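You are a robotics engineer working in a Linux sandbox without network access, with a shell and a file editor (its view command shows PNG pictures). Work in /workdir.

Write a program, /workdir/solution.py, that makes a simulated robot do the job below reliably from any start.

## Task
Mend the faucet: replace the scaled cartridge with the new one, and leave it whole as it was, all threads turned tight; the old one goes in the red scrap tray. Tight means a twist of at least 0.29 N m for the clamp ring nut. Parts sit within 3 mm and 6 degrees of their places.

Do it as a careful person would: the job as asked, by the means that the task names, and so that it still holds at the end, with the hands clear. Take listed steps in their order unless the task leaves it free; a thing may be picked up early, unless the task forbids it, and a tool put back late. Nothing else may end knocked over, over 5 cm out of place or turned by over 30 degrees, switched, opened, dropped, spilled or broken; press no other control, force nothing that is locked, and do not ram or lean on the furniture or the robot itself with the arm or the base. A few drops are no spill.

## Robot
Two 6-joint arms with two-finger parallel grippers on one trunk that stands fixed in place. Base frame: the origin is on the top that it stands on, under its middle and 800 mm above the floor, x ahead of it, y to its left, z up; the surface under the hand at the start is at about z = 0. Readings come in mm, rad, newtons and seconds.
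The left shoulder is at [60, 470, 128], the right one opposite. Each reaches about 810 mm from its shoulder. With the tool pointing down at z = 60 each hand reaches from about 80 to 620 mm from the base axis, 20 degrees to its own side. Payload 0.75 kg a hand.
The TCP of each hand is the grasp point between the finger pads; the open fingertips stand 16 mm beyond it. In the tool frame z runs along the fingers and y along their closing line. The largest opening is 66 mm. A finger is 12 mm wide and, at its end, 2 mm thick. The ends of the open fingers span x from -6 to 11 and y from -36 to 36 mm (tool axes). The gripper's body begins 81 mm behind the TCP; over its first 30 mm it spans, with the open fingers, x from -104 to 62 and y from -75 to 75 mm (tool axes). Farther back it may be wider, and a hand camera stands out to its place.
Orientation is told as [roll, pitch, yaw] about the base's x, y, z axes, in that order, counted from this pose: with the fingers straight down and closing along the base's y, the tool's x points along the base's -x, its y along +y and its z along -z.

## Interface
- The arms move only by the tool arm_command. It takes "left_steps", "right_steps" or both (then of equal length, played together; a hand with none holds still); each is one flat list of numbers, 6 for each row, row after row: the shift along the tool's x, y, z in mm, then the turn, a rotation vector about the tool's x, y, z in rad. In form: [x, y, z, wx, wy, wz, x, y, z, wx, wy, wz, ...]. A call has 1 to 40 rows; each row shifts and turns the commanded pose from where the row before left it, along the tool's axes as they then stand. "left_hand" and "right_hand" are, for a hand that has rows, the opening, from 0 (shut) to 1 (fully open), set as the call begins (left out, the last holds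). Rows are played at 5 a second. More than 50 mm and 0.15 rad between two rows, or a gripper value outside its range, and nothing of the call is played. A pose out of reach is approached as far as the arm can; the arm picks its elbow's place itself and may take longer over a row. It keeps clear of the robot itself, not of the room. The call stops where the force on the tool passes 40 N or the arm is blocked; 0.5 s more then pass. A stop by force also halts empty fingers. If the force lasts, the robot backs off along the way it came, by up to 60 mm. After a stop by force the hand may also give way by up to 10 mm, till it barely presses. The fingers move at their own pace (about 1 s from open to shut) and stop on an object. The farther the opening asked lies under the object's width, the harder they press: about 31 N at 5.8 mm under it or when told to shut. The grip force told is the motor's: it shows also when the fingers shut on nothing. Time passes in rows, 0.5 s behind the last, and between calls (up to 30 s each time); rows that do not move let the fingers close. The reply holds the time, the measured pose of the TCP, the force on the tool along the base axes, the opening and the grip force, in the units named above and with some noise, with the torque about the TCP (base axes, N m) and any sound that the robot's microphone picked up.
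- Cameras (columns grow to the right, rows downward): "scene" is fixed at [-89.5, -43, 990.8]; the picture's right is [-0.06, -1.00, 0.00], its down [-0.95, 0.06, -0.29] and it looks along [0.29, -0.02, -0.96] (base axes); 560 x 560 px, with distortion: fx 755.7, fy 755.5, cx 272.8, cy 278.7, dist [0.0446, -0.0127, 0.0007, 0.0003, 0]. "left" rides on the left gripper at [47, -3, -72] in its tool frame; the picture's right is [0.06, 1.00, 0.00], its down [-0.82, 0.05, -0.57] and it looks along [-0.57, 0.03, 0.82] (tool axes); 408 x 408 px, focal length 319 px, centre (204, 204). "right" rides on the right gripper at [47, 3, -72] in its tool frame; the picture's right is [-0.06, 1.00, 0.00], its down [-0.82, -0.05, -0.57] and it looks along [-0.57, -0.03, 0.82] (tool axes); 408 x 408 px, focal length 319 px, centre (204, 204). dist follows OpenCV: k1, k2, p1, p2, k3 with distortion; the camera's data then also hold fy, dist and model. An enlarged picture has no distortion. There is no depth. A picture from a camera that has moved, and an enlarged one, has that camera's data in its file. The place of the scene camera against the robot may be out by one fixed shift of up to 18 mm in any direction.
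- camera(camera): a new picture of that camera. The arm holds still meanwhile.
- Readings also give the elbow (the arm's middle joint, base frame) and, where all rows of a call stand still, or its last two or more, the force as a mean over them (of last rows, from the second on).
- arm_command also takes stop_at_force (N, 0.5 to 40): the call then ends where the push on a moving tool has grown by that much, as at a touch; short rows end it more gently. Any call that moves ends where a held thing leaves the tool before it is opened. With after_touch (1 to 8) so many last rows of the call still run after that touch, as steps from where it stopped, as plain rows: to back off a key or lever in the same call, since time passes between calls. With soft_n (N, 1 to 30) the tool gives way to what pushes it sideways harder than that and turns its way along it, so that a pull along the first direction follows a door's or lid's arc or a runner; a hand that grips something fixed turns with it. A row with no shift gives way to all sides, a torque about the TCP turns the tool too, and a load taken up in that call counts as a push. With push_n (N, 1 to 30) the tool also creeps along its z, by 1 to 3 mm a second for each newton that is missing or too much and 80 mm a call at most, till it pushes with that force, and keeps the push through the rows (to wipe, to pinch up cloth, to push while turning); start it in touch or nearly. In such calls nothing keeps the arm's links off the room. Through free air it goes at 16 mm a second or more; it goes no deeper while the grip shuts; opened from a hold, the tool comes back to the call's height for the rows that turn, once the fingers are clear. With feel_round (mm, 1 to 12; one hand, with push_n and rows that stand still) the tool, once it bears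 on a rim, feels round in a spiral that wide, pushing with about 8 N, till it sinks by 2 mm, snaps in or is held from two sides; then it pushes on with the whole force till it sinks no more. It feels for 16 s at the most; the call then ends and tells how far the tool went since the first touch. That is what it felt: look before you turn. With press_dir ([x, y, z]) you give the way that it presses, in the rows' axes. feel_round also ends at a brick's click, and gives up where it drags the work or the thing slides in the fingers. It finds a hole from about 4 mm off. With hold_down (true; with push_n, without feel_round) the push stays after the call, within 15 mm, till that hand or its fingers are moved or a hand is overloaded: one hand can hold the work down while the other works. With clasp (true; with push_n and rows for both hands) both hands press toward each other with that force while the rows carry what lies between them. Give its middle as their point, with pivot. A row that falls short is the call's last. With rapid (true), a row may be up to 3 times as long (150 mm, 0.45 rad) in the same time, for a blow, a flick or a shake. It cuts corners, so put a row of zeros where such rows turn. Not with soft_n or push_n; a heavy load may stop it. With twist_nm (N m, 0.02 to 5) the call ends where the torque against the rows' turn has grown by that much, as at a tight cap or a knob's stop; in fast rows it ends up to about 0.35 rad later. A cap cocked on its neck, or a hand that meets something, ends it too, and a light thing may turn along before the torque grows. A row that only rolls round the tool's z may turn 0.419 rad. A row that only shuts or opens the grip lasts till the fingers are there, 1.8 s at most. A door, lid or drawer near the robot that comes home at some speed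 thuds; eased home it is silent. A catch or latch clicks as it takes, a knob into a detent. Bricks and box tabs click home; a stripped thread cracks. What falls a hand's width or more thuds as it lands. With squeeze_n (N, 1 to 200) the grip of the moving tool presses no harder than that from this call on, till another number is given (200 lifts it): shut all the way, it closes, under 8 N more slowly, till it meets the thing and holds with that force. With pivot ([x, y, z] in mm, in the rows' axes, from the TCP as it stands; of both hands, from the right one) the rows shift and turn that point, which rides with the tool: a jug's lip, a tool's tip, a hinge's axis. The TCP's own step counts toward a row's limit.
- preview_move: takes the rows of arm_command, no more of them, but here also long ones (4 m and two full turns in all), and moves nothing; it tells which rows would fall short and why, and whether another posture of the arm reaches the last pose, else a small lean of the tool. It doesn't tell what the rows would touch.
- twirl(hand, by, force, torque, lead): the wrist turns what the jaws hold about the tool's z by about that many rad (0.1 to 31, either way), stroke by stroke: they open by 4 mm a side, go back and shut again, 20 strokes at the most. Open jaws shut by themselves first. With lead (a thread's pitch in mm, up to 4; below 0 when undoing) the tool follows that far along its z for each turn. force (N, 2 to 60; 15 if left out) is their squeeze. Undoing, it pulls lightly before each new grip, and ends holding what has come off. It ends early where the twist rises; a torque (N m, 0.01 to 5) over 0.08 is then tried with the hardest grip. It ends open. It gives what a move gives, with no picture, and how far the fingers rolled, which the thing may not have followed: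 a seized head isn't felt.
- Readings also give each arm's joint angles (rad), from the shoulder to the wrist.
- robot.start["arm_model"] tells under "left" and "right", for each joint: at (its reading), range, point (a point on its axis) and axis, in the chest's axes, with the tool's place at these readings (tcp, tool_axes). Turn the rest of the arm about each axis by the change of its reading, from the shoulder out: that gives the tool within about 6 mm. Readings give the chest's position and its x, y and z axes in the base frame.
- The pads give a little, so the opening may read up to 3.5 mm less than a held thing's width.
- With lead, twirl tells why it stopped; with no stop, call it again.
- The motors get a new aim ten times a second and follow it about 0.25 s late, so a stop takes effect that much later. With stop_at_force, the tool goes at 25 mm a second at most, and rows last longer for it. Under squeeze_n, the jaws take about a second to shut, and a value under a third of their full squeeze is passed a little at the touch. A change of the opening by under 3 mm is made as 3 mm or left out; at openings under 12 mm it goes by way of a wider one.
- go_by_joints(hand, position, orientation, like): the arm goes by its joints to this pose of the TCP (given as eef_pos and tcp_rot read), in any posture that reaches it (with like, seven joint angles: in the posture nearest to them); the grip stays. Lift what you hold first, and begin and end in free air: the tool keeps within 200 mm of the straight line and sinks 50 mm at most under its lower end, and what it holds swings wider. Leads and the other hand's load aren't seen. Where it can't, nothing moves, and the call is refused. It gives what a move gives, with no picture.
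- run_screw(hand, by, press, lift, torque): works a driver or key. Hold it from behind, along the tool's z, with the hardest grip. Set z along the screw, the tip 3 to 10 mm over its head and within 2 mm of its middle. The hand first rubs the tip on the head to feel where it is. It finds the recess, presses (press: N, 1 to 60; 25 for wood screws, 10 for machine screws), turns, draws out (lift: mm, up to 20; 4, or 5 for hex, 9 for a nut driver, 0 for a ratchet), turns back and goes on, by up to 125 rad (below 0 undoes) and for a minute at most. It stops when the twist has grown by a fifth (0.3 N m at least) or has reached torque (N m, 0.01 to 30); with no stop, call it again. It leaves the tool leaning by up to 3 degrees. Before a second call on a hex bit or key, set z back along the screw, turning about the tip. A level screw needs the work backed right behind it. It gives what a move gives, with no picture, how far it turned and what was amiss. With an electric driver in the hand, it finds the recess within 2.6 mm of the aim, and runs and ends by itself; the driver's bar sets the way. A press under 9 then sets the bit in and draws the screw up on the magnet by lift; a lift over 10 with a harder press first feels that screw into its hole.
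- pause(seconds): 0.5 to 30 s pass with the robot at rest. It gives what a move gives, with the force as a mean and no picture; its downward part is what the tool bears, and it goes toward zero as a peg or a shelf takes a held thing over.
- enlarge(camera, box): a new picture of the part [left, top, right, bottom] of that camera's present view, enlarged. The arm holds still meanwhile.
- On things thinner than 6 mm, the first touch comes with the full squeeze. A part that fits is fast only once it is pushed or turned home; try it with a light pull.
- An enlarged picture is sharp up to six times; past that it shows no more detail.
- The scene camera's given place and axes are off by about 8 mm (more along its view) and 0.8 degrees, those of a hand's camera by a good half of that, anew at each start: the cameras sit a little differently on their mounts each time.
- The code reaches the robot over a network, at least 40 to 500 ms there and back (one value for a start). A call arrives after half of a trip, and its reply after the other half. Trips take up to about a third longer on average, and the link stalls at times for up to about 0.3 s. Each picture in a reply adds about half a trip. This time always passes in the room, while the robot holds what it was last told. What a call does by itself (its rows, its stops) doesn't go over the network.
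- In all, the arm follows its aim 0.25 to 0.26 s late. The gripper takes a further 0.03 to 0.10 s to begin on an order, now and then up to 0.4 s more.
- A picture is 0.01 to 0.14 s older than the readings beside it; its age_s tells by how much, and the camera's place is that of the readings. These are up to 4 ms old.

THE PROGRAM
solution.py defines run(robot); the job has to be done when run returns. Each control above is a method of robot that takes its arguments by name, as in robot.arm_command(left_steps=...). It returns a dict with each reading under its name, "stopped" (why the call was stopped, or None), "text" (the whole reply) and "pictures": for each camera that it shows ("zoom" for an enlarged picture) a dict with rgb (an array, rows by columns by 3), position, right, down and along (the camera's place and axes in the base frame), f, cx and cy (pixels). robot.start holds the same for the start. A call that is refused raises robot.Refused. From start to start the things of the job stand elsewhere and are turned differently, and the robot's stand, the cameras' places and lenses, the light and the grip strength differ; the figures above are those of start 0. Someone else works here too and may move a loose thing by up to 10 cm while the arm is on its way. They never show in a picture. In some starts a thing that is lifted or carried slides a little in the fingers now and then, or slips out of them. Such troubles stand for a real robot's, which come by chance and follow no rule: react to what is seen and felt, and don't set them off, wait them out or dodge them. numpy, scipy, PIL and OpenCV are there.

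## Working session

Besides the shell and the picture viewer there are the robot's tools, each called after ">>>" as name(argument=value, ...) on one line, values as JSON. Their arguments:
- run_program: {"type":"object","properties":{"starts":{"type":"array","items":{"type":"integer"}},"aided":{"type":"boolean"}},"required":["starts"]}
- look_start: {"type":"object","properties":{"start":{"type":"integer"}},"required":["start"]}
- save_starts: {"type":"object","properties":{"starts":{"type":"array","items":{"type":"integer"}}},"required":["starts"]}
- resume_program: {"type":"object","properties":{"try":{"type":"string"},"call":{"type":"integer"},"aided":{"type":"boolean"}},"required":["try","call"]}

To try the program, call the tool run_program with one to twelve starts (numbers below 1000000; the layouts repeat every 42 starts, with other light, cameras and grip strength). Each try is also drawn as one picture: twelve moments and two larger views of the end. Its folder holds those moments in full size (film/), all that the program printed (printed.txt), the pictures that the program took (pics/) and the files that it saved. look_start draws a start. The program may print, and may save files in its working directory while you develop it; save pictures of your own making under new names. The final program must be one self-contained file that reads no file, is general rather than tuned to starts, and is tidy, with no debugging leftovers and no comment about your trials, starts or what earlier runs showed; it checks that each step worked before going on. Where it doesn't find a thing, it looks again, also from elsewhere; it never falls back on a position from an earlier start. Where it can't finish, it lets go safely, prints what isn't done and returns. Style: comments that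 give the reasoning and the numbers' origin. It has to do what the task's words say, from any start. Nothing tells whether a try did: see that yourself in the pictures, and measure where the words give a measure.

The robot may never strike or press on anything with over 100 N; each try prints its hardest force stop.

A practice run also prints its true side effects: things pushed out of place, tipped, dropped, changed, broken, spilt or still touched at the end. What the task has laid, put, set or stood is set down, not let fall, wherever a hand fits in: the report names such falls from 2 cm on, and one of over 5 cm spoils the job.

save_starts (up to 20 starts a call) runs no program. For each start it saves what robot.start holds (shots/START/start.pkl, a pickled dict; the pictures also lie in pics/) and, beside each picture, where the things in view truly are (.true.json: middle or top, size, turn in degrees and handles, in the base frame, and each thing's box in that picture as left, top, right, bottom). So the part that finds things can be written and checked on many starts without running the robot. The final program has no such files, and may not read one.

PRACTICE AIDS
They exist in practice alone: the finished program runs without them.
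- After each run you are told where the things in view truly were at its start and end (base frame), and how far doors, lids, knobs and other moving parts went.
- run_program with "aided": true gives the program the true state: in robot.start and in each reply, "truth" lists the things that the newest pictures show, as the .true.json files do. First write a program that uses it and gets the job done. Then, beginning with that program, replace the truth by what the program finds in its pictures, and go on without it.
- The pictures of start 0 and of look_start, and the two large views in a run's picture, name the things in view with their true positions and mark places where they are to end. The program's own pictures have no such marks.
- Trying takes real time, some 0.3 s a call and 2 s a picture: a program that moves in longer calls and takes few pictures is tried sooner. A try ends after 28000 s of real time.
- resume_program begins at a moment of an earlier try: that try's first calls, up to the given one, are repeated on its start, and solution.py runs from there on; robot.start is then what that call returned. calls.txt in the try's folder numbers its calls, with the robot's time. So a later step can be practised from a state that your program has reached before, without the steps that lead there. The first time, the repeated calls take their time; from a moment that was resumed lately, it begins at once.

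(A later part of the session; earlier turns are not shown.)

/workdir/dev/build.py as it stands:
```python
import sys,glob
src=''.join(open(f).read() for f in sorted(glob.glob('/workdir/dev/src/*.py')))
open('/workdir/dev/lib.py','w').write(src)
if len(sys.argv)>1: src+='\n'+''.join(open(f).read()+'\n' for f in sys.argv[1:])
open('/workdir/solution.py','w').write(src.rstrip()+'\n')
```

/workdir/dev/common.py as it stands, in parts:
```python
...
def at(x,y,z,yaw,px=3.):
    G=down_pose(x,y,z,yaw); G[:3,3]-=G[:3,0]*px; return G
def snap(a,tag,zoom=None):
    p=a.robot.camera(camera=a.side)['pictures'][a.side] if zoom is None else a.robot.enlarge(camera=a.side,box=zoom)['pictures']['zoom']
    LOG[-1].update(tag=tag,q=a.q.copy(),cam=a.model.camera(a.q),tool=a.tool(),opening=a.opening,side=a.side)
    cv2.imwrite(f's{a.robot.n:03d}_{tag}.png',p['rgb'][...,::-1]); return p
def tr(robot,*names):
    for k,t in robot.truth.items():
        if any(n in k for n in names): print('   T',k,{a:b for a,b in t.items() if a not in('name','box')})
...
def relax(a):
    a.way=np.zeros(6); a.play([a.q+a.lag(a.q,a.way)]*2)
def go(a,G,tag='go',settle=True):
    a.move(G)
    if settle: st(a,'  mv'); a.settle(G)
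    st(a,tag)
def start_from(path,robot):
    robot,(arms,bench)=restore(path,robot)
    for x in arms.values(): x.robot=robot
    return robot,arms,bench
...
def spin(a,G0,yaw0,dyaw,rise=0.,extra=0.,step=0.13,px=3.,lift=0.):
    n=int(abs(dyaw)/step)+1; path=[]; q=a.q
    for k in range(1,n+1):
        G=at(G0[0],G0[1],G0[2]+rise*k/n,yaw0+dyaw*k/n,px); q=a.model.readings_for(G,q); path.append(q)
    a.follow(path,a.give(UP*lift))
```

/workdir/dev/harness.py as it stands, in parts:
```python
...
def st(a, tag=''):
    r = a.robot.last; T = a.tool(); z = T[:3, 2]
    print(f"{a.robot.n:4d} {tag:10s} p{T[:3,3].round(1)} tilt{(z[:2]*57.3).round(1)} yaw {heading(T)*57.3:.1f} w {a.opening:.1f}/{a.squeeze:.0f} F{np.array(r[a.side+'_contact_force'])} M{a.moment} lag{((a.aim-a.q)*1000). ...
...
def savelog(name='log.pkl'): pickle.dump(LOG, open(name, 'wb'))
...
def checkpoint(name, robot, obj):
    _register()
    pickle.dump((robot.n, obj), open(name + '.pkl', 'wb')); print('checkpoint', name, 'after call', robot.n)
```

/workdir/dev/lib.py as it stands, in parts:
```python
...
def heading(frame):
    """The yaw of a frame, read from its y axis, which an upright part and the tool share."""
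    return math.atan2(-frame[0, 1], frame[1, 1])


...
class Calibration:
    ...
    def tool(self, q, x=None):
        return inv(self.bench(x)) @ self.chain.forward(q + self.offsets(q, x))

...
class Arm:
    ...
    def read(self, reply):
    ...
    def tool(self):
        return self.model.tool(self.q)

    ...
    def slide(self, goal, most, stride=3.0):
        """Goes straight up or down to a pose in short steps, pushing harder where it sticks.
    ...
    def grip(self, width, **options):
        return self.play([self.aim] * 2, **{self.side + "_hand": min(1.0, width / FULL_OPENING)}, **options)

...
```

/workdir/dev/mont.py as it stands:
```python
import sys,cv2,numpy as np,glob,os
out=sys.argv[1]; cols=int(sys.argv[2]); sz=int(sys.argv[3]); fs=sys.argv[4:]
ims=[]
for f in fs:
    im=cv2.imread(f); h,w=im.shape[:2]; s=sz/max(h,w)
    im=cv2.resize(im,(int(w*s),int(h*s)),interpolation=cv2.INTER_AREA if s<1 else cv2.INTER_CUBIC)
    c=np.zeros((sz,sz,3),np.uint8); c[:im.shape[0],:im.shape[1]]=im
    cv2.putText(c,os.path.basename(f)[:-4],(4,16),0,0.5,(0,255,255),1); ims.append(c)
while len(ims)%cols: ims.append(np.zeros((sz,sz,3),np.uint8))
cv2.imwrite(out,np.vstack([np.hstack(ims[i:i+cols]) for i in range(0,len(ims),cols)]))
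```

```bash
cd /workdir; head -32 runs/022_start2/printed.txt
```

```text
 384 regrip     p[  0.1   2.9 105.7] tilt[-0.7 -0.1] yaw 85.9 w 48.5/33 F[-0.5  2.6  0.6] M[-0.03 -0.01  0.1 ] lag[  5 -18 -11  -1  -5  -3]  
 386 spin       p[ -3.1   1.  103.8] tilt[ 0.4 -0.2] yaw 159.2 w 48.5/33 F[ 2.4 -5.8  1.4] M[-0.19  0.07  0.09] lag[  1 -15  -2   0   7  -7]  
   T clamp ring nut {'centre': [200.0, 50.0, 100.0], 'size': [49.0, 49.0, 22.0], 'yaw': -15.0, 'tilt': 0, 'foot_top_z': [89.0, 111.0]}
 395 regrip     p[ -0.    3.  105.3] tilt[-0.5 -0.2] yaw 86.0 w 48.5/33 F[0.4 0.4 0.8] M[-0.07 -0.29  0.12] lag[  3 -14 -13   2   4  -7]  
 397 spin       p[ -3.2   1.  103.4] tilt[ 0.4 -0. ] yaw 159.2 w 48.5/32 F[  3.9 -12.3   2.3] M[0.3  0.07 0.12] lag[  1 -17   1   0   8  -7]  
   T clamp ring nut {'centre': [200.0, 50.0, 99.0], 'size': [49.0, 49.0, 22.0], 'yaw': 59.0, 'tilt': 0, 'foot_top_z': [88.0, 110.0]}
 405 regrip     p[  0.2   3.2 105.2] tilt[-0.3 -0.1] yaw 86.5 w 48.5/32 F[0.2 1.2 0.3] M[-0.03 -0.02  0.01] lag[  3 -15 -13   4  -5   1]  
checkpoint c16 after call 405
 406 spin       p[  0.9   3.1 104.8] tilt[-0.2 -0.1] yaw 71.9 w 48.5/33 F[-0.5  1.9  0.3] M[-0.08  0.31  0.22] lag[  6 -10 -10  -8   0  -8]  
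 407 spin       p[  1.    3.  104.7] tilt[-0.   0.1] yaw 69.6 w 48.5/33 F[-3.1  8.7  2.9] M[-0.09  0.21  0.16] lag[  5   0 -16  -4   2 -10]  
 408 spin       p[  1.9   2.5 104.7] tilt[0.1 0.3] yaw 54.9 w 48.2/33 F[-1.6  6.   2.9] M[-0.15 -0.02  0.12] lag[  4  -4 -11  -1  -3  -6]  
 409 spin       p[  2.6   2.  104.8] tilt[-0.   0.1] yaw 40.9 w 48.2/33 F[-2.2  3.6 -5.9] M[ 0.   -0.15  0.16] lag[ -4 -24 -14   3  -5  -9]  
 410 spin       p[  2.8   1.2 104.4] tilt[-0.1  0.2] yaw 26.5 w 48.2/33 F[-4.8  9.9  2.5] M[-0.26 -0.26  0.11] lag[ -4  -4 -12   1  -6  -8]  
 411 spin       p[  3.3   0.4 104.3] tilt[-0.1 -0. ] yaw 12.2 w 48.2/33 F[-2.3  5.1  5.4] M[0.28 0.02 0.12] lag[ -3  -2 -16   0  -1  -6]  
 412 spin       p[  3.2  -0.4 104.2] tilt[0.  0.3] yaw -2.4 w 48.2/33 F[-2.8  7.9  2.2] M[0.04 0.03 0.19] lag[  4  -6 -11  -2  -3  -5]  
 413 spin       p[  3.   -1.  104.2] tilt[0.1 0. ] yaw -16.4 w 48.2/32 F[ 0.8 -0.1 -5.3] M[0.2  0.07 0.17] lag[  4 -24 -17   4   0 -10]  
 414 spin       p[  2.3  -2.  104.5] tilt[-0.  -0.1] yaw -30.9 w 48.2/32 F[ 0.4  0.8 -5.6] M[ 0.06 -0.03  0.19] lag[  4 -23 -17   1   6  -7]  
 415 spin       p[  1.8  -2.5 104.5] tilt[-0.  -0.2] yaw -45.1 w 48.0/32 F[-2.3  7.3 -8. ] M[-0.37  0.12  0.2 ] lag[  4 -22 -19   0   7  -8]  
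 416 spin       p[  1.6  -2.9 104.3] tilt[-0.  -0.2] yaw -59.8 w 48.0/32 F[-1.4  2.6 -7.5] M[-0.38  0.15  0.2 ] lag[  5 -22 -20  -6   9  -2]  
 417 spin       p[  0.8  -3.3 104.3] tilt[-0.1 -0.3] yaw -73.8 w 48.0/32 F[-1.7  2.6 -8.6] M[-0.36  0.17  0.21] lag[  5 -22 -20  -7   9  -6]  
 418 spin       p[ -0.1  -3.4 104.2] tilt[-0.1 -0.2] yaw -88.1 w 48.0/32 F[-0.8  2.5 -9.6] M[-0.28  0.17  0.2 ] lag[  5 -23 -19  -6   8  -8]  
 419 spin       p[ -0.7  -3.1 104.1] tilt[-0. -0.] yaw -102.5 w 48.0/32 F[-1.4  2.3 -6.6] M[-0.2   0.18  0.19] lag[  4 -23 -18  -5   6  -7]  
 420 spin       p[ -1.5  -3.  103.9] tilt[0.  0.1] yaw -116.8 w 48.0/32 F[ 2.6 -9.4  0.9] M[0.21 0.33 0.15] lag[  4 -25   2  -3   4  -9]  
 421 spin       p[ -2.   -2.5 104. ] tilt[0.  0.2] yaw -131.3 w 48.0/32 F[ 2.  -5.1 -0.8] M[0.16 0.22 0.12] lag[  4 -25   3  -3   2  -6]  
 422 spin       p[ -2.5  -1.9 103.9] tilt[-0.   0.3] yaw -145.1 w 48.0/32 F[ 1.  -7.7 -0.2] M[ 0.   -0.25  0.33] lag[  4 -27   5   3  -1 -15]  
   T clamp ring nut {'centre': [200.0, 50.0, 98.0], 'size': [49.0, 49.0, 22.0], 'yaw': -170.0, 'tilt': 0, 'foot_top_z': [87.0, 109.0]}
   T faucet body {'centre': [200.0, 21.0, 52.0], 'size': [167.0, 100.0, 85.0], 'yaw': -90.0, 'tilt': 0, 'foot_top_z': [9.0, 94.0]}
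 423 spin       p[ -2.4  -1.7 103.8] tilt[-0.   0.1] yaw -147.4 w 48.0/32 F[ 2.9 -6.4  0.1] M[ 0.03 -0.17  0.49] lag[  5 -25   2   2  -1 -14]  
   T clamp ring nut {'centre': [200.0, 50.0, 98.0], 'size': [49.0, 49.0, 22.0], 'yaw': -172.0, 'tilt': 0, 'foot_top_z': [87.0, 109.0]}
   T faucet body {'centre': [200.0, 21.0, 52.0], 'size': [167.0, 100.0, 85.0], 'yaw': -90.0, 'tilt': 0, 'foot_top_z': [9.0, 94.0]}
 424 spin       p[ -2.3  -1.5 103.8] tilt[-0.1  0.1] yaw -149.4 w 48.0/32 F[ 2.  -8.   0.4] M[0.05 0.09 0.45] lag[  5 -24   1   1   4 -18]  
   T clamp ring nut {'centre': [200.0, 50.0, 98.0], 'size': [49.0, 49.0, 22.0], 'yaw': -173.0, 'tilt': 0, 'foot_top_z': [87.0, 109.0]}
```

```bash
cd /workdir; sed -n '26,72p' runs/022_start2/printed.txt | sed -e "s/'size.*'yaw'/yaw/; s/'tilt': 0, 'foot.*//" 
```

```text
   T clamp ring nut {'centre': [200.0, 50.0, 98.0], yaw: -170.0, 
   T faucet body {'centre': [200.0, 21.0, 52.0], yaw: -90.0, 
 423 spin       p[ -2.4  -1.7 103.8] tilt[-0.   0.1] yaw -147.4 w 48.0/32 F[ 2.9 -6.4  0.1] M[ 0.03 -0.17  0.49] lag[  5 -25   2   2  -1 -14]  
   T clamp ring nut {'centre': [200.0, 50.0, 98.0], yaw: -172.0, 
   T faucet body {'centre': [200.0, 21.0, 52.0], yaw: -90.0, 
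 424 spin       p[ -2.3  -1.5 103.8] tilt[-0.1  0.1] yaw -149.4 w 48.0/32 F[ 2.  -8.   0.4] M[0.05 0.09 0.45] lag[  5 -24   1   1   4 -18]  
   T clamp ring nut {'centre': [200.0, 50.0, 98.0], yaw: -173.0, 
   T faucet body {'centre': [200.0, 21.0, 52.0], yaw: -90.0, 
 425 spin       p[ -2.   -1.2 103.8] tilt[0.  0.1] yaw -151.4 w 48.0/32 F[  4.3 -10.6   0.8] M[0.22 0.09 0.53] lag[  5 -24   1   3   4 -23]  
   T clamp ring nut {'centre': [200.0, 50.0, 98.0], yaw: -174.0, 
   T faucet body {'centre': [200.0, 21.0, 52.0], yaw: -90.0, 
 426 spin       p[ -2.   -1.3 103.6] tilt[-0.1  0.1] yaw -153.4 w 48.0/31 F[ 2.5 -9.3 -0.5] M[0.15 0.09 0.69] lag[  6 -25   2   1   5 -26]  
   T clamp ring nut {'centre': [200.0, 50.0, 98.0], yaw: -175.0, 
   T faucet body {'centre': [200.0, 21.0, 52.0], yaw: -90.0, 
 427 spin       p[ -1.7  -1.  103.6] tilt[-0.   0.2] yaw -155.6 w 48.0/31 F[ 4.  -8.2  0.3] M[0.26 0.07 0.69] lag[  6 -26   3   3   3 -29]  
   T clamp ring nut {'centre': [200.0, 50.0, 98.0], yaw: -177.0, 
   T faucet body {'centre': [200.0, 21.0, 52.0], yaw: -90.0, 
 428 spin       p[ -1.1  -0.5 104.1] tilt[-0.1  0. ] yaw -157.8 w 48.0/32 F[ 4.1 -9.4  1.9] M[ 0.31 -0.06  0.76] lag[ 10 -24   1   0   4 -26]  
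   T clamp ring nut {'centre': [200.0, 50.0, 98.0], yaw: -178.0, 
   T faucet body {'centre': [200.0, 21.0, 52.0], yaw: -90.0, 
 429 spin       p[ -0.4  -0.2 103.7] tilt[-0.   0.1] yaw -160.1 w 48.2/32 F[ 1.7 -5.9  0.1] M[0.22 0.03 0.74] lag[ 10 -25   1  -4   4 -26]  
   T clamp ring nut {'centre': [200.0, 50.0, 98.0], yaw: -178.0, 
   T faucet body {'centre': [200.0, 21.0, 52.0], yaw: -90.0, 
 430 spin       p[  0.5   0.4 103.8] tilt[0.1 0.2] yaw -162.5 w 48.2/32 F[ 2.9 -6.5  0.3] M[0.19 0.06 0.66] lag[ 12 -25   2  -2   3 -23]  
   T clamp ring nut {'centre': [200.0, 50.0, 98.0], yaw: -178.0, 
   T faucet body {'centre': [200.0, 21.0, 52.0], yaw: -90.0, 
 431 spin       p[  1.1   0.4 103.9] tilt[0.1 0.1] yaw -164.5 w 48.5/33 F[  5.4 -11.    0.9] M[ 0.3  -0.04  0.6 ] lag[ 13 -25   2   5   4 -27]  
   T clamp ring nut {'centre': [200.0, 50.0, 98.0], yaw: -178.0, 
   T faucet body {'centre': [200.0, 21.0, 52.0], yaw: -90.0, 
 432 spin       p[  2.    0.7 103.5] tilt[ 0.3 -0.2] yaw -166.7 w 48.5/33 F[  6.  -12.4   1.7] M[0.31 0.02 0.55] lag[ 14 -22  -4   5  13 -28]  
   T clamp ring nut {'centre': [200.0, 50.0, 98.0], yaw: -179.0, 
   T faucet body {'centre': [200.0, 21.0, 52.0], yaw: -90.0, 
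 433 spin       p[  3.    0.5 103.5] tilt[ 0.4 -0.3] yaw -170.0 w 48.0/32 F[ 1.2  1.9 -9.2] M[-0.07 -0.1   0.33] lag[ 16 -22 -21   6  15  -8]  
   T clamp ring nut {'centre': [200.0, 50.0, 98.0], yaw: -179.0, 
   T faucet body {'centre': [200.0, 21.0, 52.0], yaw: -90.0, 
 434 spin       p[  3.6   0.3 103.7] tilt[ 0.5 -0.3] yaw -171.8 w 47.8/31 F[ 2.7 -3.4 -8.1] M[0.33 0.01 0.41] lag[ 16 -23 -19   8  15 -18]  
   T clamp ring nut {'centre': [200.0, 50.0, 98.0], yaw: -179.0, 
   T faucet body {'centre': [200.0, 21.0, 52.0], yaw: -90.0, 
 435 spin       p[  3.4  -0.  103.8] tilt[ 0.3 -0.4] yaw -174.0 w 47.8/31 F[ 3.8 -3.3 -7.5] M[0.19 0.   0.49] lag[ 17 -24 -17   6  14 -18]  
   T clamp ring nut {'centre': [199.0, 49.0, 98.0], yaw: 180.0, 
   T faucet body {'centre': [198.0, 21.0, 52.0], yaw: -91.0, 
 436 spin       p[  3.6   0.1 103.9] tilt[ 0.4 -0.3] yaw -176.1 w 47.8/31 F[ 2.1 -0.9 -9.8] M[-0.03  0.02  0.56] lag[ 16 -25 -16   8  13 -23]  
   T clamp ring nut {'centre': [199.0, 49.0, 98.0], yaw: 179.0, 
   T faucet body {'centre': [198.0, 21.0, 52.0], yaw: -92.0, 
 437 spin       p[  2.8  -0.8 104.2] tilt[ 0.4 -0.4] yaw -178.7 w 47.8/31 F[  0.9   2.6 -12.4] M[-0.28 -0.11  0.46] lag[ 14 -26 -13   7  12 -19]  
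   T clamp ring nut {'centre': [198.0, 49.0, 98.0], yaw: 178.0, 
   T faucet body {'centre': [196.0, 21.0, 52.0], yaw: -93.0, 
```

```bash
cd /workdir; grep -h -E "nut|spin|turn" runs/015_start2/printed.txt | sed -e "s/'size.*'yaw'/yaw/; s/'tilt': 0, //" | head -60; cat shots/2/pics/*scene.true.json 2>/dev/null | head -c 1500; ls shots/2 shots/2/pics
```

```text
   nut [200.0, 50.0, 99.0] 123.0 0 [88.0, 110.0]
   nut [200.0, 50.0, 100.0] 44.0 0 [89.0, 111.0]
   nut [200.0, 50.0, 101.0] -35.0 0 [90.0, 112.0]
   nut [200.0, 50.0, 102.0] -114.0 0 [91.0, 113.0]
{"time_s": 0.0, "things": [{"name": "new cartridge", "centre": [238.0, 282.0, 46.0], "size": [38.0, 35.0, 74.0], "yaw": 109.0, "tilt": 0, "foot_top_z": [9.0, 83.0], "box": [219, 214, 244, 258]}, {"name": "dome cover", "centre": [200.0, 50.0, 102.0], "size": [55.0, 55.0, 36.0], "yaw": -90.0, "tilt": 0, "foot_top_z": [84.0, 120.0], "box": [289, 296, 332, 339]}, {"name": "faucet handle", "centre": [200.0, 16.0, 136.0], "size": [103.0, 36.0, 27.0], "yaw": -90.0, "tilt": 0, "foot_top_z": [122.0, 149.0], "box": [297, 283, 365, 337]}, {"name": "scrap", "top": [300.0, -180.0, 13.0], "size": [104.0, 94.0], "yaw": -90.0}, {"name": "faucet body", "centre": [200.0, 22.0, 52.0], "size": [167.0, 100.0, 85.0], "yaw": -90.0, "tilt": 0, "foot_top_z": [9.0, 94.0], "box": [257, 323, 390, 427]}, {"name": "red scrap tray", "centre": [300.0, -180.0, 23.0], "size": [110.0, 100.0, 28.0], "yaw": -90.0, "tilt": 0, "foot_top_z": [9.0, 37.0], "box": [433, 373, 548, 485]}, {"name": "blue work board", "centre": [240.0, 40.0, 13.0], "size": [580.0, 270.0, 26.0], "yaw": -90.0, "tilt": 0, "foot_top_z": [0.0, 26.0], "box": [143, 199, 559, 569]}, {"name": "faucet leaflet", "centre": [483.0, 40.0, 133.0], "size": [420.0, 193.0, 265.0], "yaw": -90.0, "tilt":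 0, "foot_top_z": [0.0, 265.0], "box": [317, 45, 562, 391]}, {"name": "measuring jug", "centre": [470.0, 370.0, 73.0], "size": [173.0, 120.0, 145.0], "yaw": 140.0, "tilt": 0, "foot_top_z": [0.0, 145.0], "handles": [[408.0, 422.0, 80.0]], "box": [258, 79, 363,shots/2:
pics
start.pkl

shots/2/pics:
000_left.json
000_left.png
000_left.true.json
000_right.json
000_right.png
000_right.true.json
000_scene.json
000_scene.png
000_scene.true.json
```

```bash
cd /workdir; grep -h -i -E "nut" runs/014_start2/printed.txt | head; head -40 runs/015_start2/printed.txt | cut -c1-170; python3 dev/mont.py dev/a.png 4 400 runs/014_start2/s*.png runs/016_start2/s*.png runs/021_start2/s*.png; ls runs/01[0246]_start2/s*.png
```

```text
   T clamp ring nut {'centre': [200.0, 50.0, 98.0], 'size': [49.0, 49.0, 22.0], 'yaw': -77.0, 'tilt': 0, 'foot_top_z': [87.0, 109.0]}
[ -0.22   0.02 107.02]
 138 0.93       p[ -1.3  -3.1 107.4] tilt[-0.   0.2] yaw -105.7 w 48.0/33 F[-2.3  7.5 -0.9] M[-0.07  0.21 -0.18] lag[  1 -11 -26   0   1   1]  
 139 1.63       p[  1.3  -2.9 107.7] tilt[0.1 0.1] yaw -65.6 w 48.0/32 F[-0.7  1.4 -6.5] M[-0.03 -0.04 -0.16] lag[ -4 -32 -28   1  -4   2]  
 140 2.33       p[  2.5  -1.7 107.9] tilt[-0.3  0.3] yaw -25.1 w 48.0/33 F[-0.6  3.  -6.1] M[-0.28  0.03 -0.15] lag[ -3 -36 -22   2 -11  -2]  
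 141 3.03       p[  2.8   0.7 108. ] tilt[-0.1  0.1] yaw 14.6 w 48.0/32 F[ 2.8 -8.5 -0.4] M[ 0.2   0.23 -0.16] lag[ -3 -32 -10  -2  -6   3]  
 142 3.73       p[  1.6   2.4 108.3] tilt[-0.1  0.1] yaw 54.7 w 48.0/33 F[ 1.5 -9.7  0.2] M[ 0.36  0.38 -0.16] lag[ -4 -32 -10  -2  -6   3]  
   nut [200.0, 50.0, 99.0] 123.0 0 [88.0, 110.0]
checkpoint c7_0 after call 143
 148   mv       p[ -3.    3.1 107.6] tilt[-0.   0.4] yaw 133.8 w 60.0/0 F[ 0.5 -5.3 -1.6] M[-0.08 -0.11  0.05] lag[ -6 -24  -7   6   0 -11]  
 150 go         p[ -2.3   1.6 107.7] tilt[0.1 0. ] yaw 133.8 w 60.0/0 F[-0.1 -2.8  0. ] M[0.09 0.07 0.04] lag[ -2 -16  -9  -2  -2 -11]  
 151 grip       p[ -1.9   1.6 107.7] tilt[0.3 0. ] yaw 133.8 w 48.5/33 F[-1.4  0.   0. ] M[ 0.02 -0.29  0.11] lag[ -2 -16 -10   1  -1 -12]  
 152 4.43       p[ -2.5   0.  108.2] tilt[-0.1  0. ] yaw 174.4 w 48.5/33 F[-2.6  9.4 -8.8] M[-0.17 -0.09 -0.16] lag[  2 -23 -26   4   3   0]  
 153 5.13       p[ -2.4  -1.  108.6] tilt[ 0.  -0.3] yaw -145.7 w 48.5/33 F[ -2.7   8.  -12.4] M[-0.25  0.04 -0.14] lag[  4 -25 -37  -2  12   2]  
 154 5.83       p[ -1.   -2.4 109.1] tilt[0.  0.3] yaw -105.7 w 48.5/32 F[-3.  11.5 -3.1] M[-0.26 -0.14 -0.11] lag[  2 -11 -27   2  -2   0]  
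 155 6.53       p[  0.7  -2.1 109.5] tilt[-0.2  0.2] yaw -65.5 w 48.5/32 F[-1.9  6.3 -7.8] M[-0.06 -0.18 -0.15] lag[ -4 -31 -29   4  -8   2]  
 156 7.23       p[  1.9  -1.  109.6] tilt[-0.3  0.4] yaw -25.4 w 48.5/33 F[-1.1  2.3 -6.3] M[-0.07  0.09 -0.13] lag[ -4 -34 -25  -3 -11   1]  
 157 7.93       p[  2.2   0.5 109.8] tilt[-0.1  0.4] yaw 14.4 w 48.5/33 F[ 2.4 -9.   0. ] M[ 0.48  0.05 -0.18] lag[ -6 -35  -6   0 -11   4]  
 158 8.63       p[  1.2   1.8 110. ] tilt[-0.   0.2] yaw 55.0 w 48.5/33 F[  2.9 -10.1  -1.7] M[ 0.32  0.36 -0.19] lag[ -6 -34  -7   0  -8  -5]  
   nut [200.0, 50.0, 100.0] 44.0 0 [89.0, 111.0]
checkpoint c7_1 after call 159
 164   mv       p[ -1.7   0.6 110. ] tilt[ 0.1 -0. ] yaw 134.0 w 59.5/0 F[ 2.1 -7.   0.4] M[0.09 0.11 0.13] lag[ -4 -28   1   1  -4 -13]  
 168 go         p[ -1.6   2.2 109.4] tilt[0.2 0.3] yaw 133.7 w 59.5/0 F[ 1.1 -3.8  1.1] M[ 0.14  0.   -0.03] lag[ -1 -18  -6   1  -4 -10]  
 169 grip       p[ -1.3   1.2 109. ] tilt[0.2 0.1] yaw 133.7 w 48.0/33 F[-0.1  2.1 -0.5] M[-0.25  0.02  0.01] lag[ -1 -19  -5  -1   1  -9]  
 170 9.33       p[ -2.1   0.2 109.6] tilt[ 0.1 -0.2] yaw 174.4 w 48.0/33 F[ -0.6   5.5 -11.3] M[ 0.12 -0.03 -0.12] lag[  2 -30 -31   6   2   0]  
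 171 10.03      p[ -1.7  -1.1 109.8] tilt[-0.2  0.5] yaw -145.5 w 48.0/33 F[-2.7 10.2 -3.6] M[-0.38  0.05 -0.11] lag[  5 -15 -21   6  -7   0]  
 172 10.73      p[ -0.8  -1.6 110.2] tilt[-0.2  0.4] yaw -105.6 w 48.0/32 F[ -3.5  11.6 -11.5] M[-0.15  0.11 -0.08] lag[  4 -32 -28   5 -10   2]  
 173 11.43      p[  0.4  -1.7 110.4] tilt[-0.3  0.2] yaw -65.5 w 48.0/32 F[-1.2  7.2 -9.5] M[-0.28  0.21 -0.09] lag[  3 -31 -31   3  -7   1]  
 174 12.13      p[  1.2  -1.1 110.7] tilt[-0.2  0.4] yaw -25.6 w 48.0/32 F[-1.4  4.7 -6.8] M[-0.23  0.12 -0.13] lag[  0 -34 -26  -2 -11   3]  
 175 12.83      p[  1.6   0.1 110.8] tilt[-0.2  0.3] yaw 14.5 w 48.0/33 F[ 1.7 -8.2 -0.1] M[ 0.02  0.07 -0.17] lag[ -6 -37  -3  -3 -12   4]  
 176 13.53      p[  1.    1.3 111.1] tilt[-0.2 -0.1] yaw 54.8 w 48.0/32 F[  5.2 -12.4   1.2] M[ 0.4   0.33 -0.16] lag[ -4 -34  -5  -5  -4   1]  
   nut [200.0, 50.0, 101.0] -35.0 0 [90.0, 112.0]
checkpoint c7_2 after call 177
 182   mv       p[ -2.3   0.7 110.1] tilt[-0.1 -0.2] yaw 134.2 w 60.0/0 F[ 3.1 -9.7  0. ] M[ 0.12 -0.03  0.08] lag[ -4 -28  -2   1   1 -16]  
 189 go         p[ -2.1   1.1 111.5] tilt[-0.1 -0. ] yaw 133.9 w 60.0/0 F[ 0.  -0.5 -0.1] M[ 0.17 -0.02  0.11] lag[  0 -17  -3   2  -7  -9]  
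 190 grip       p[ -1.9   1.4 111.5] tilt[-0.2 -0. ] yaw 134.0 w 48.5/33 F[ 1.  -2.4  2.1] M[0.28 0.   0.02] lag[  2 -16  -5  -1  -7  -9]  
 191 14.23      p[ -2.7   0.1 111.9] tilt[ 0.  -0.2] yaw 174.0 w 48.5/33 F[ -3.6  11.3 -17.6] M[-0.21  0.14 -0.12] lag[  4 -30 -31  -2   2   6]  
 192 14.93      p[ -1.9  -1.4 112.1] tilt[-0.2  0.7] yaw -145.5 w 48.5/34 F[-4.7 14.6 -5.7] M[-0.48 -0.17 -0.15] lag[  4 -17 -18  -1 -11  -1]  
 193 15.63      p[ -1.   -2.2 112.9] tilt[0.1 0.4] yaw -105.5 w 48.5/33 F[ -1.1   3.8 -10.4] M[ 0.06  0.26 -0.11] lag[  1 -33 -26   3 -11  -3]  
 194 16.33      p[  0.6  -2.3 112.8] tilt[-0.2  0.1] yaw -65.6 w 48.5/32 F[ -4.3   9.7 -15.3] M[-0.15 -0.05 -0.18] lag[ -4 -33 -30   4  -5   4]  
 195 17.03      p[  1.8  -1.2 113.1] tilt[-0.3  0.4] yaw -25.5 w 48.5/33 F[ 2.2 -6.7 -2.9] M[ 0.03  0.11 -0.16] lag[ -4 -36  -4  -3 -13   2]  
runs/010_start2/s028_open.png
runs/010_start2/s030_grip.png
runs/010_start2/s038_up.png
runs/012_start2/s050_placed.png
runs/012_start2/s053_above.png
runs/012_start2/s056_dome.png
runs/012_start2/s058_dome.png
runs/012_start2/s060_dome.png
runs/012_start2/s079_open.png
runs/012_start2/s081_grip.png
runs/012_start2/s087_pulled.png
runs/014_start2/s095_lifted.png
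runs/014_start2/s108_domepark.png
runs/014_start2/s111_nut.png
runs/014_start2/s113_nut.png
runs/014_start2/s115_nut.png
runs/014_start2/s122_open.png
runs/014_start2/s124_grip.png
runs/014_start2/s137_rolled.png
runs/016_start2/s212_stroke.png
runs/016_start2/s227_held.png
runs/016_start2/s235_nutpark.png
runs/016_start2/s238_old.png
runs/016_start2/s240_old.png
runs/016_start2/s242_old.png
```

```bash
cd /workdir; tail -22 runs/014_start2/printed.txt | cut -c1-170
```

```text
 112 go         p[  3.1   0.8 160.1] tilt[-0.1  0.2] yaw 0.2 w 65.5/0 F[-2.6  9.4 -2.8] M[ 0.04  0.06 -0.08] lag[  4  -2 -23   0   1  -1]  
 114 go         p[  0.5  -2.6 160.5] tilt[0.  0.5] yaw -89.8 w 65.5/0 F[-1.   5.1 -1.9] M[-0.01  0.01  0.09] lag[  3  -6 -16   3  -7 -16]  
 116 go         p[ -0.6  -1.6 159.2] tilt[ 0.2 -0.1] yaw -158.6 w 65.5/0 F[  5.2 -11.2   2.6] M[ 0.14 -0.03  0.08] lag[  6 -26  -6   2   1 -13]  
 117   mv       p[ -0.8  -0.8 107.4] tilt[0.2 0.1] yaw -158.9 w 65.5/0 F[ 0.8 -0.8  4.4] M[0.12 0.   0.01] lag[  5  -3  -4   4  -5 -10]  
 121 go         p[ -2.5  -1.2 107.2] tilt[-0.3 -0.1] yaw -158.9 w 65.5/0 F[ 2.6 -4.5  1. ] M[ 0.1  -0.05 -0.03] lag[  3 -15  -8   7  -1  -6]  
checkpoint c5 after call 122
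 123 grip       p[ -3.   -1.2 107.2] tilt[-0.4 -0.1] yaw -158.9 w 48.0/32 F[ 2.1 -5.1  1.2] M[ 0.26 -0.06 -0.05] lag[  3 -15  -9   6   0  -7]  
 125 roll       p[ -3.   -1.2 107.1] tilt[-0.4 -0.1] yaw -158.5 w 48.0/33 F[ 3.2 -6.6  1.2] M[ 0.51  0.11 -0.32] lag[  3 -15  -9   6   1   7]  
 126 roll       p[ -2.9  -1.3 107.1] tilt[-0.4 -0.1] yaw -157.2 w 48.0/33 F[ 4.1 -7.2  1.8] M[ 0.52  0.12 -0.31] lag[  3 -15  -9   5   1   4]  
 127 roll       p[ -2.9  -1.3 107.1] tilt[-0.4 -0.2] yaw -156.2 w 48.0/32 F[ 2.7 -4.7  0.8] M[ 0.52  0.11 -0.29] lag[  3 -14 -10   5   2   7]  
 128 roll       p[ -2.9  -1.3 107.1] tilt[-0.4 -0.2] yaw -155.0 w 48.0/33 F[ 3.7 -6.9  1.6] M[ 0.55  0.12 -0.25] lag[  3 -14 -10   5   2   6]  
 129 roll       p[ -2.9  -1.4 107.1] tilt[-0.4 -0.2] yaw -153.9 w 48.0/33 F[ 4.1 -6.9  2.4] M[ 0.48  0.09 -0.22] lag[  3 -14 -10   5   3   7]  
 130 roll       p[ -2.9  -1.4 107.1] tilt[-0.3 -0.2] yaw -152.6 w 48.0/33 F[ 3.6 -6.7  2.2] M[ 0.52  0.11 -0.25] lag[  3 -14 -10   6   2   4]  
 131 roll       p[ -2.8  -1.5 107.1] tilt[-0.4 -0.3] yaw -151.6 w 48.0/33 F[ 1.1 -0.8 -1. ] M[ 0.16 -0.17 -0.22] lag[  3 -13 -11   4   5   7]  
 132 roll       p[ -2.8  -1.5 107.1] tilt[-0.4 -0.3] yaw -150.0 w 48.0/33 F[ 0.3  1.  -0.6] M[-0.24  0.08 -0.15] lag[  4 -13 -11   4   5   0]  
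 133 roll       p[ -2.8  -1.6 107.1] tilt[-0.3 -0.2] yaw -149.2 w 48.0/33 F[ 1.7 -4.9 -0.2] M[-0.14 -0.1  -0.15] lag[  3 -14  -9   5   3   5]  
 134 roll       p[ -2.8  -1.6 107.1] tilt[-0.4 -0.2] yaw -148.1 w 48.0/33 F[-1.3  4.9  0. ] M[-0.5  -0.19 -0.15] lag[  3 -15  -9   5   2   7]  
 135 roll       p[ -2.7  -1.6 107.1] tilt[-0.4 -0.3] yaw -146.8 w 48.0/32 F[-0.2  1.3  0.5] M[-0.5  -0.16 -0.14] lag[  3 -14 -10   4   4   4]  
 136 roll       p[ -2.7  -1.7 107. ] tilt[-0.4 -0.3] yaw -145.7 w 48.0/33 F[ 1.2  1.7 -0.2] M[-0.28 -0.12 -0.11] lag[  4 -15  -9   4   3   6]  
   T clamp ring nut {'centre': [200.0, 50.0, 98.0], 'size': [49.0, 49.0, 22.0], 'yaw': -77.0, 'tilt': 0, 'foot_top_z': [87.0, 109.0]}
   T faucet body {'centre': [200.0, 21.0, 52.0], 'size': [167.0, 100.0, 85.0], 'yaw': -90.0, 'tilt': 0, 'foot_top_z': [9.0, 94.0]}
checkpoint c6 after call 137
```

View /workdir/dev/a.png

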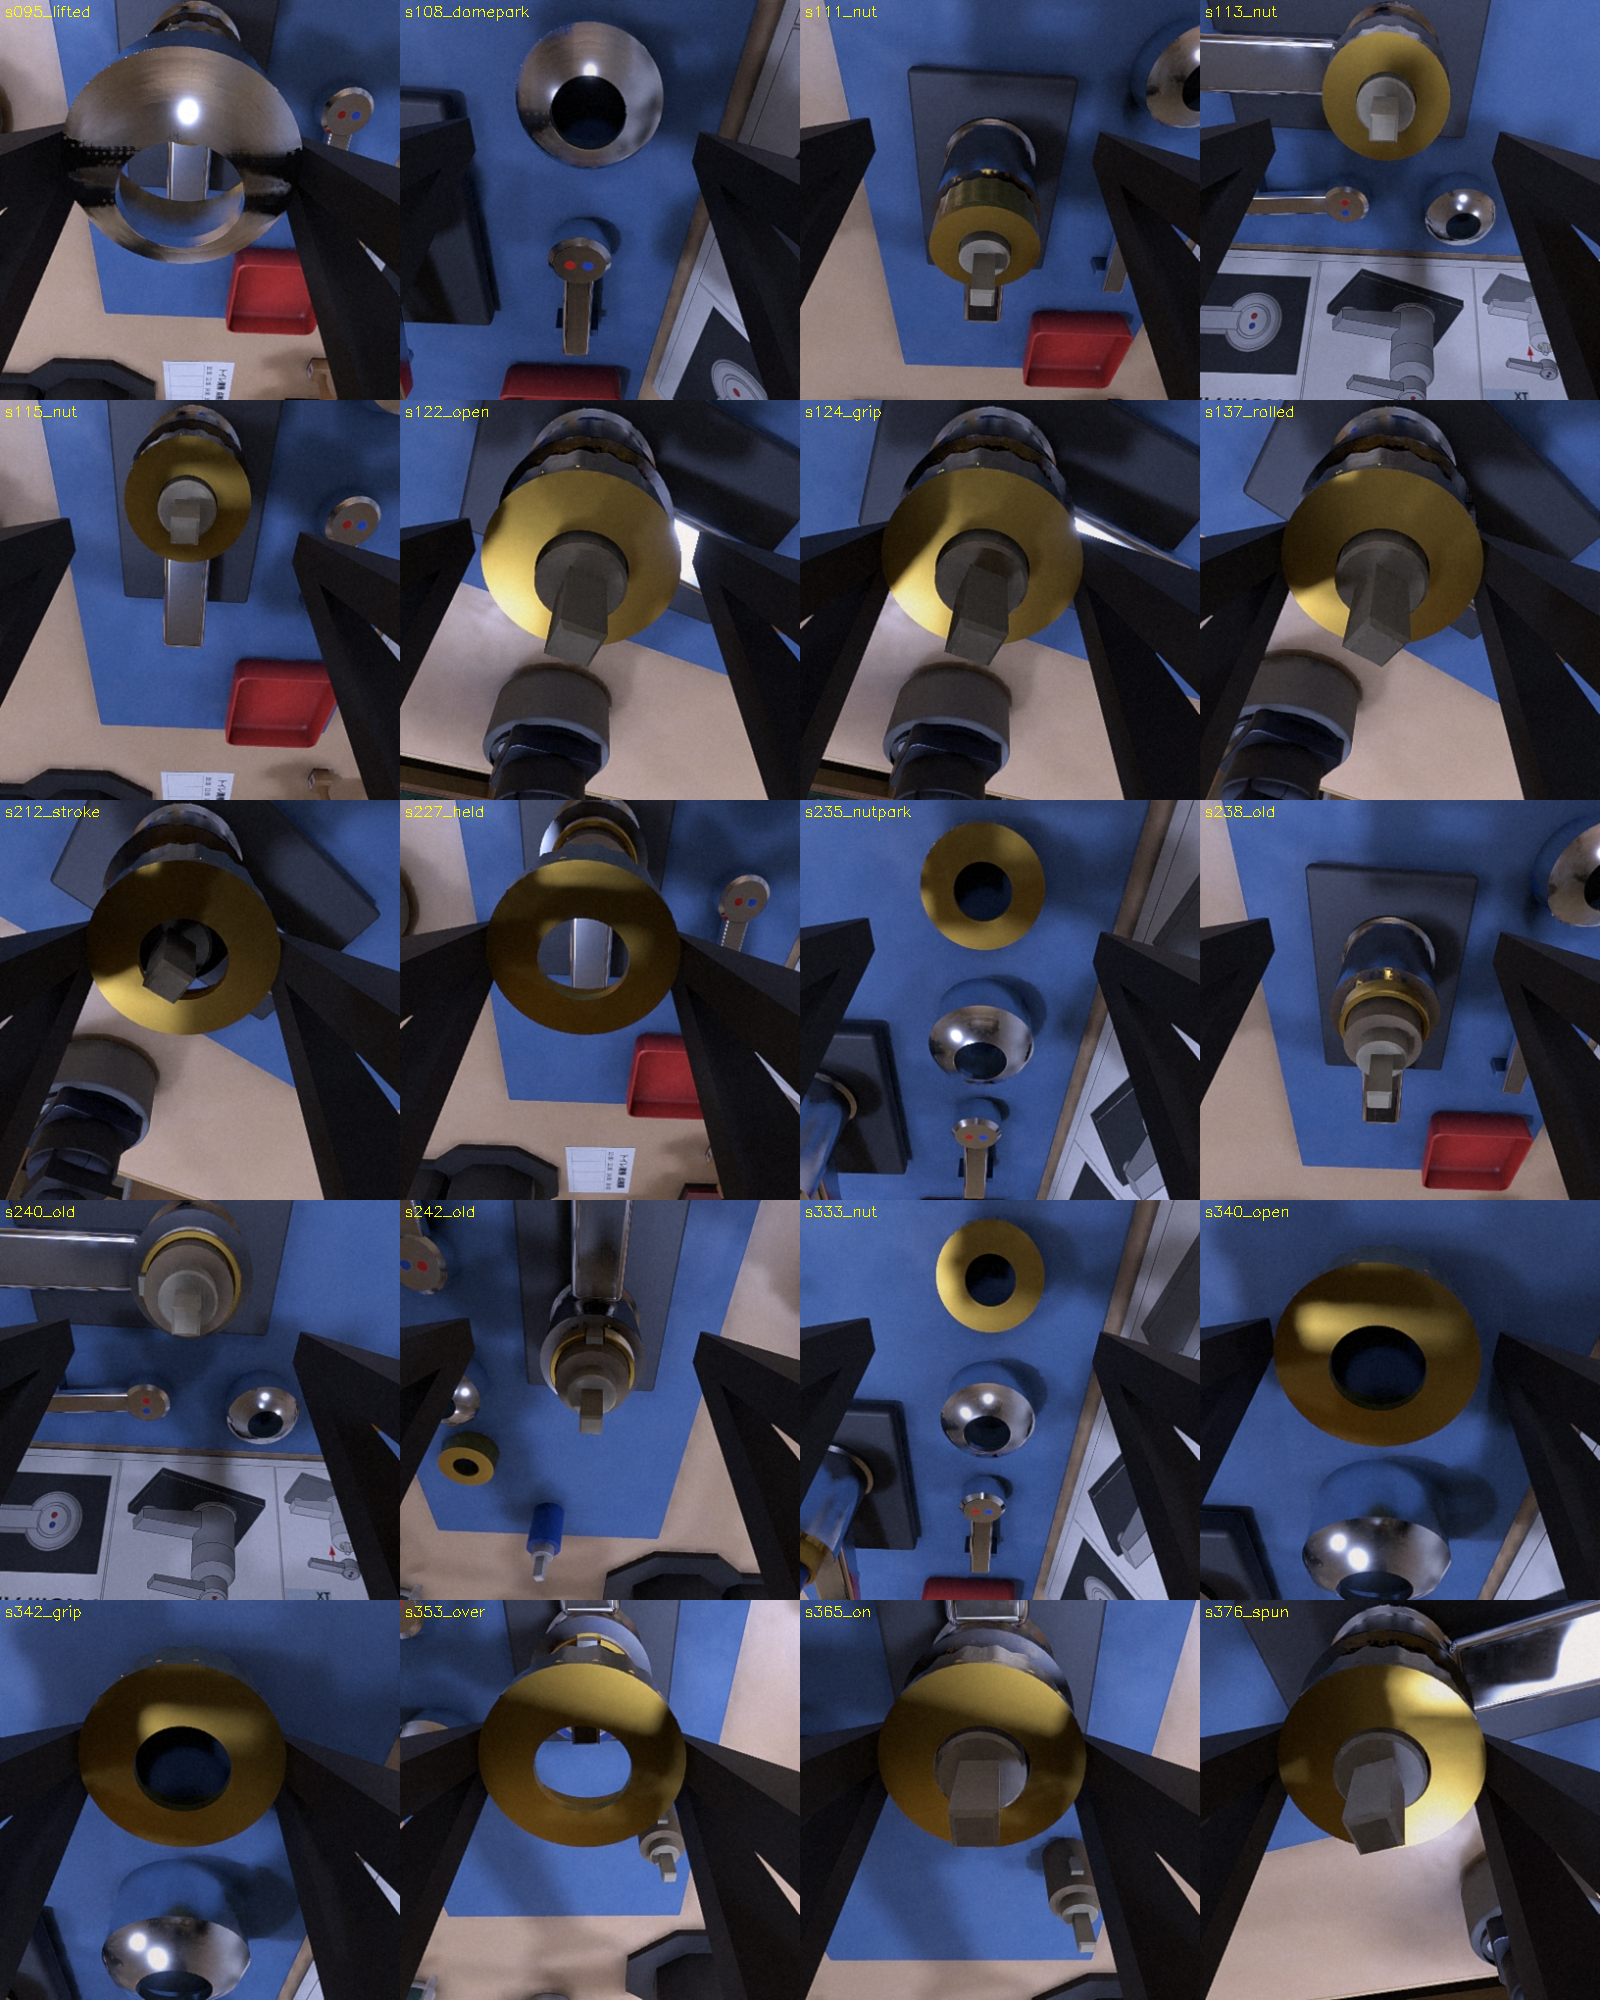

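```bash
cd /workdir
cat > dev/e2.py <<'EOF'
def run(robot):
    robot,arms,bench=start_from('022_start2/c16',robot)
    a=arms['left']; nat=-math.pi/2; a.learned[:]=0
    try:
        z=a.tool()[2,3]; y=1.5
        spin(a,[0,0,z],y,-3.9,-0.9,lift=-1); y-=3.9; z-=.9; st(a,'spin')
        for k in range(40):
            d=-0.03
            spin(a,[0,0,z],y,d,0,lift=-1); y+=d; m=a.moment[2]; a.read(robot.pause(seconds=0.5)); print(m,a.moment[2],(a.aim-a.q)[5]*1000,heading(a.tool())*57.3)
            if a.moment[2]>0.56 or y<-3.5: break
        relax(a); a.grip(66); st(a,'open'); go(a,at(0,0,165,y),settle=False); snap(a,'tight'); tr(robot,'nut','body')
        checkpoint('c17',robot,(arms,bench))
        c=np.array([111,61.])
        go(a,at(*c,165,nat),settle=False); go(a,at(*c,70,nat)); snap(a,'dome'); go(a,at(*c,30,nat)); a.grip(0); st(a,'grip'); snap(a,'grip'); tr(robot,'dome')
        go(a,at(*c,175,nat),settle=False); go(a,at(0,0,175,nat),settle=False); go(a,at(0,0,165,nat)); snap(a,'over'); tr(robot,'dome')
        checkpoint('c18',robot,(arms,bench))
        print(a.slide(at(0,0,98,nat),14,5)); snap(a,'on'); tr(robot,'dome')
        relax(a); a.grip(66); st(a,'open'); go(a,at(0,0,165,nat),settle=False); snap(a,'done'); tr(robot,'dome','body')
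        checkpoint('c19',robot,(arms,bench))
        c=np.array([110,-30.])
        go(a,at(*c,165,nat),settle=False); go(a,at(*c,70,nat)); snap(a,'handle'); tr(robot,'handle'); go(a,at(*c,29,nat)); a.grip(0); st(a,'grip'); snap(a,'grip'); tr(robot,'handle')
        go(a,at(*c,175,nat),settle=False); go(a,at(0,0,175,nat),settle=False); go(a,at(0,0,162,nat)); snap(a,'over'); tr(robot,'handle')
        checkpoint('c20',robot,(arms,bench))
        print(a.slide(at(0,0,132,nat),14,3)); snap(a,'on'); tr(robot,'handle')
        relax(a); a.grip(66); st(a,'open'); go(a,at(0,0,190,nat),settle=False); snap(a,'done'); tr(robot,'dome','body','handle')
    finally: savelog()
EOF
python3 dev/build.py dev/harness.py dev/common.py dev/e2.py
```

```text
(no output)
```

>>> resume_program(try="022_start2", call=405, aided=true)

```text
start 2: the program ran to its end; ended at 732 s after 115 calls; force stops 1, the hardest at 40 N; side effects: none; picture: runs/023_start2/film.png
truly, at the start (base frame, mm): new cartridge middle [238.0, 282.0, 46.0], turned 109.0 degrees; dome cover middle [200.0, 50.0, 102.0], turned -90.0 degrees; faucet handle middle [200.0, 16.0, 136.0], turned -90.0 degrees; scrap top [300.0, -180.0, 13.0], turned -90.0 degrees; faucet body middle [200.0, 22.0, 52.0], turned -90.0 degrees; red scrap tray middle [300.0, -180.0, 23.0], turned -90.0 degrees; blue work board middle [240.0, 40.0, 13.0], turned -90.0 degrees; faucet leaflet middle [483.0, 40.0, 133.0], turned -90.0 degrees; measuring jug middle [470.0, 370.0, 73.0], turned 140.0 degrees; glass cleaner spray trigger middle [463.0, 515.0, 225.0], turned to -0.0 degrees (shut 0.0, open 20.0); new toilet roll middle [510.0, -270.0, 57.0], turned 0.0 degrees; glass cleaner spray middle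 [500.0, 515.0, 135.0], turned 0.0 degrees; mug middle [300.0, 570.0, 48.0], turned 0.0 degrees
truly, at the end (base frame, mm): dome cover middle [200.0, 50.0, 102.0], turned -90.0 degrees; faucet handle middle [200.0, 16.0, 136.0], turned -90.0 degrees; scaled cartridge middle [149.0, 177.0, 46.0], turned -89.0 degrees; scrap top [300.0, -180.0, 13.0], turned -90.0 degrees; faucet body middle [200.0, 21.0, 52.0], turned -90.0 degrees; blue work board middle [240.0, 40.0, 13.0], turned -90.0 degrees; faucet leaflet middle [483.0, 40.0, 133.0], turned -90.0 degrees; red scrap tray middle [300.0, -180.0, 23.0], turned -90.0 degrees; check stamp middle [400.0, -360.0, 35.0], turned -90.0 degrees; cleaning check card middle [230.0, -440.0, 0.0], turned -88.0 degrees; new toilet roll middle [510.0, -270.0, 57.0], turned 0.0 degrees; ink pad middle [414.0, -525.0, 7.0], turned 0.0 degrees; ink pad lid middle [485.0, -525.0, 2.0], turned to 180.0 degrees (shut 0.0, open 180.0); measuring jug middle [470.0, 370.0, 73.0], turned 140.0 degrees
truly, parts that move: glass cleaner spray trigger turns from 0 (shut) to 20 (open) degrees: -0 at the start, -0 to -0 on the way, -0 at the end; ink pad lid turns from 0 (shut) to 180 (open) degrees: 180 at the start, 180 to 180 on the way, 180 at the end
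5 -3]  
 505 slide0     p[  0.3  -4.6 144.4] tilt[ 0.1 -0.6] yaw -89.8 w 35.0/32 F[ 1.  -4.3  6.5] M[0.21 0.19 0.07] lag[-2 -4 -1 -2  5 -5]  
 506 slide0     p[  0.3  -4.7 144.3] tilt[ 0.1 -0.6] yaw -89.8 w 35.0/33 F[ 0.9 -4.5  8.8] M[0.29 0.21 0.04] lag[-2 -3  4 -2 -1 -5]  
 507 slide2     p[  0.3  -4.6 144.3] tilt[ 0.1 -0.6] yaw -89.8 w 35.0/33 F[-0.9  0.6  8.8] M[-0.1   0.13 -0.01] lag[-1  3  8 -4  0 -4]  
 508 slide3     p[  0.3  -4.6 144.2] tilt[ 0.1 -0.6] yaw -89.8 w 35.0/33 F[ 0.2  0.  14.5] M[-0.07  0.18 -0.01] lag[-1  9 13 -6  0 -4]  
 509 slide6     p[  0.4  -4.6 144.1] tilt[ 0.1 -0.6] yaw -89.8 w 35.0/33 F[ 1.2 -5.3 21.4] M[ 0.17  0.11 -0.01] lag[-1 17 20 -9  0 -4]  
 510 slide9     p[  0.1  -4.9 143.1] tilt[ 0.5 -0.8] yaw -90.0 w 35.0/33 F[-1.4 -0.2 20.3] M[-0.17 -0.09  0.16] lag[-4 29 23 -8  8 -5]  heard: snap
 511 slide9     p[  0.1  -4.9 143.1] tilt[ 0.5 -0.8] yaw -90.1 w 35.0/33 F[-1.9  0.6 21.4] M[-0.15 -0.09  0.2 ] lag[-5 29 25 -6  5 -3]  
 512 slide12    p[  0.1  -4.8 142.7] tilt[ 0.7 -0.6] yaw -90.2 w 35.0/33 F[ 0.2 -5.2 28.6] M[ 0.17 -0.01  0.06] lag[-6 41 36 -6  5 -3]  
 513 slide14    p[  0.4  -3.6 134.1] tilt[0.4 0.5] yaw -90.4 w 35.5/33 F[ 0.9 -3.6 36.5] M[0.08 0.53 0.07] lag[-5 32 36 -6  5  0]  
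 514 slide11    p[  0.1  -3.5 133.8] tilt[0.4 0.1] yaw -90.4 w 34.5/33 F[ 1.7 -7.1 32.6] M[ 0.29  0.17 -0.14] lag[-5 33 37 -5 -9  1]  
 515 slide14    p[ -0.   -3.5 134. ] tilt[ 0.5 -0.1] yaw -90.4 w 34.8/33 F[-0.1  1.7 -2.2] M[-0.05  0.12 -0.04] lag[  0 -14 -10   0   0   0] stopped in row 2 (left hand): the force on the tool passed its limit at 40 N (the readings are from after the stop); the commanded pose is now the measured one 
False
   T faucet handle {'centre': [200.0, 16.0, 136.0], 'size': [103.0, 36.0, 27.0], 'yaw': -90.0, 'tilt': 0, 'foot_top_z': [122.0, 149.0]}
 518 open       p[ -0.2  -2.9 134. ] tilt[0.4 0.1] yaw -90.5 w 65.8/0 F[-2.6  3.8 -1. ] M[-0.1   0.03 -0.03] lag[  0 -15 -10  -1  -4   2]  
 519 go         p[ -0.   -2.9 189.9] tilt[ 0.  -0.1] yaw -90.0 w 65.8/0 F[-0.1  0.1 -3.4] M[-0.08 -0.07 -0.13] lag[ -6 -28 -21   3   5   5]  
   T dome cover {'centre': [200.0, 50.0, 102.0], 'size': [55.0, 55.0, 36.0], 'yaw': -90.0, 'tilt': 0, 'foot_top_z': [84.0, 120.0]}
   T faucet handle {'centre': [200.0, 16.0, 136.0], 'size': [103.0, 36.0, 27.0], 'yaw': -90.0, 'tilt': 0, 'foot_top_z': [122.0, 149.0]}
   T faucet body {'centre': [200.0, 21.0, 52.0], 'size': [167.0, 100.0, 85.0], 'yaw': -90.0, 'tilt': 0, 'foot_top_z': [9.0, 94.0]}
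```

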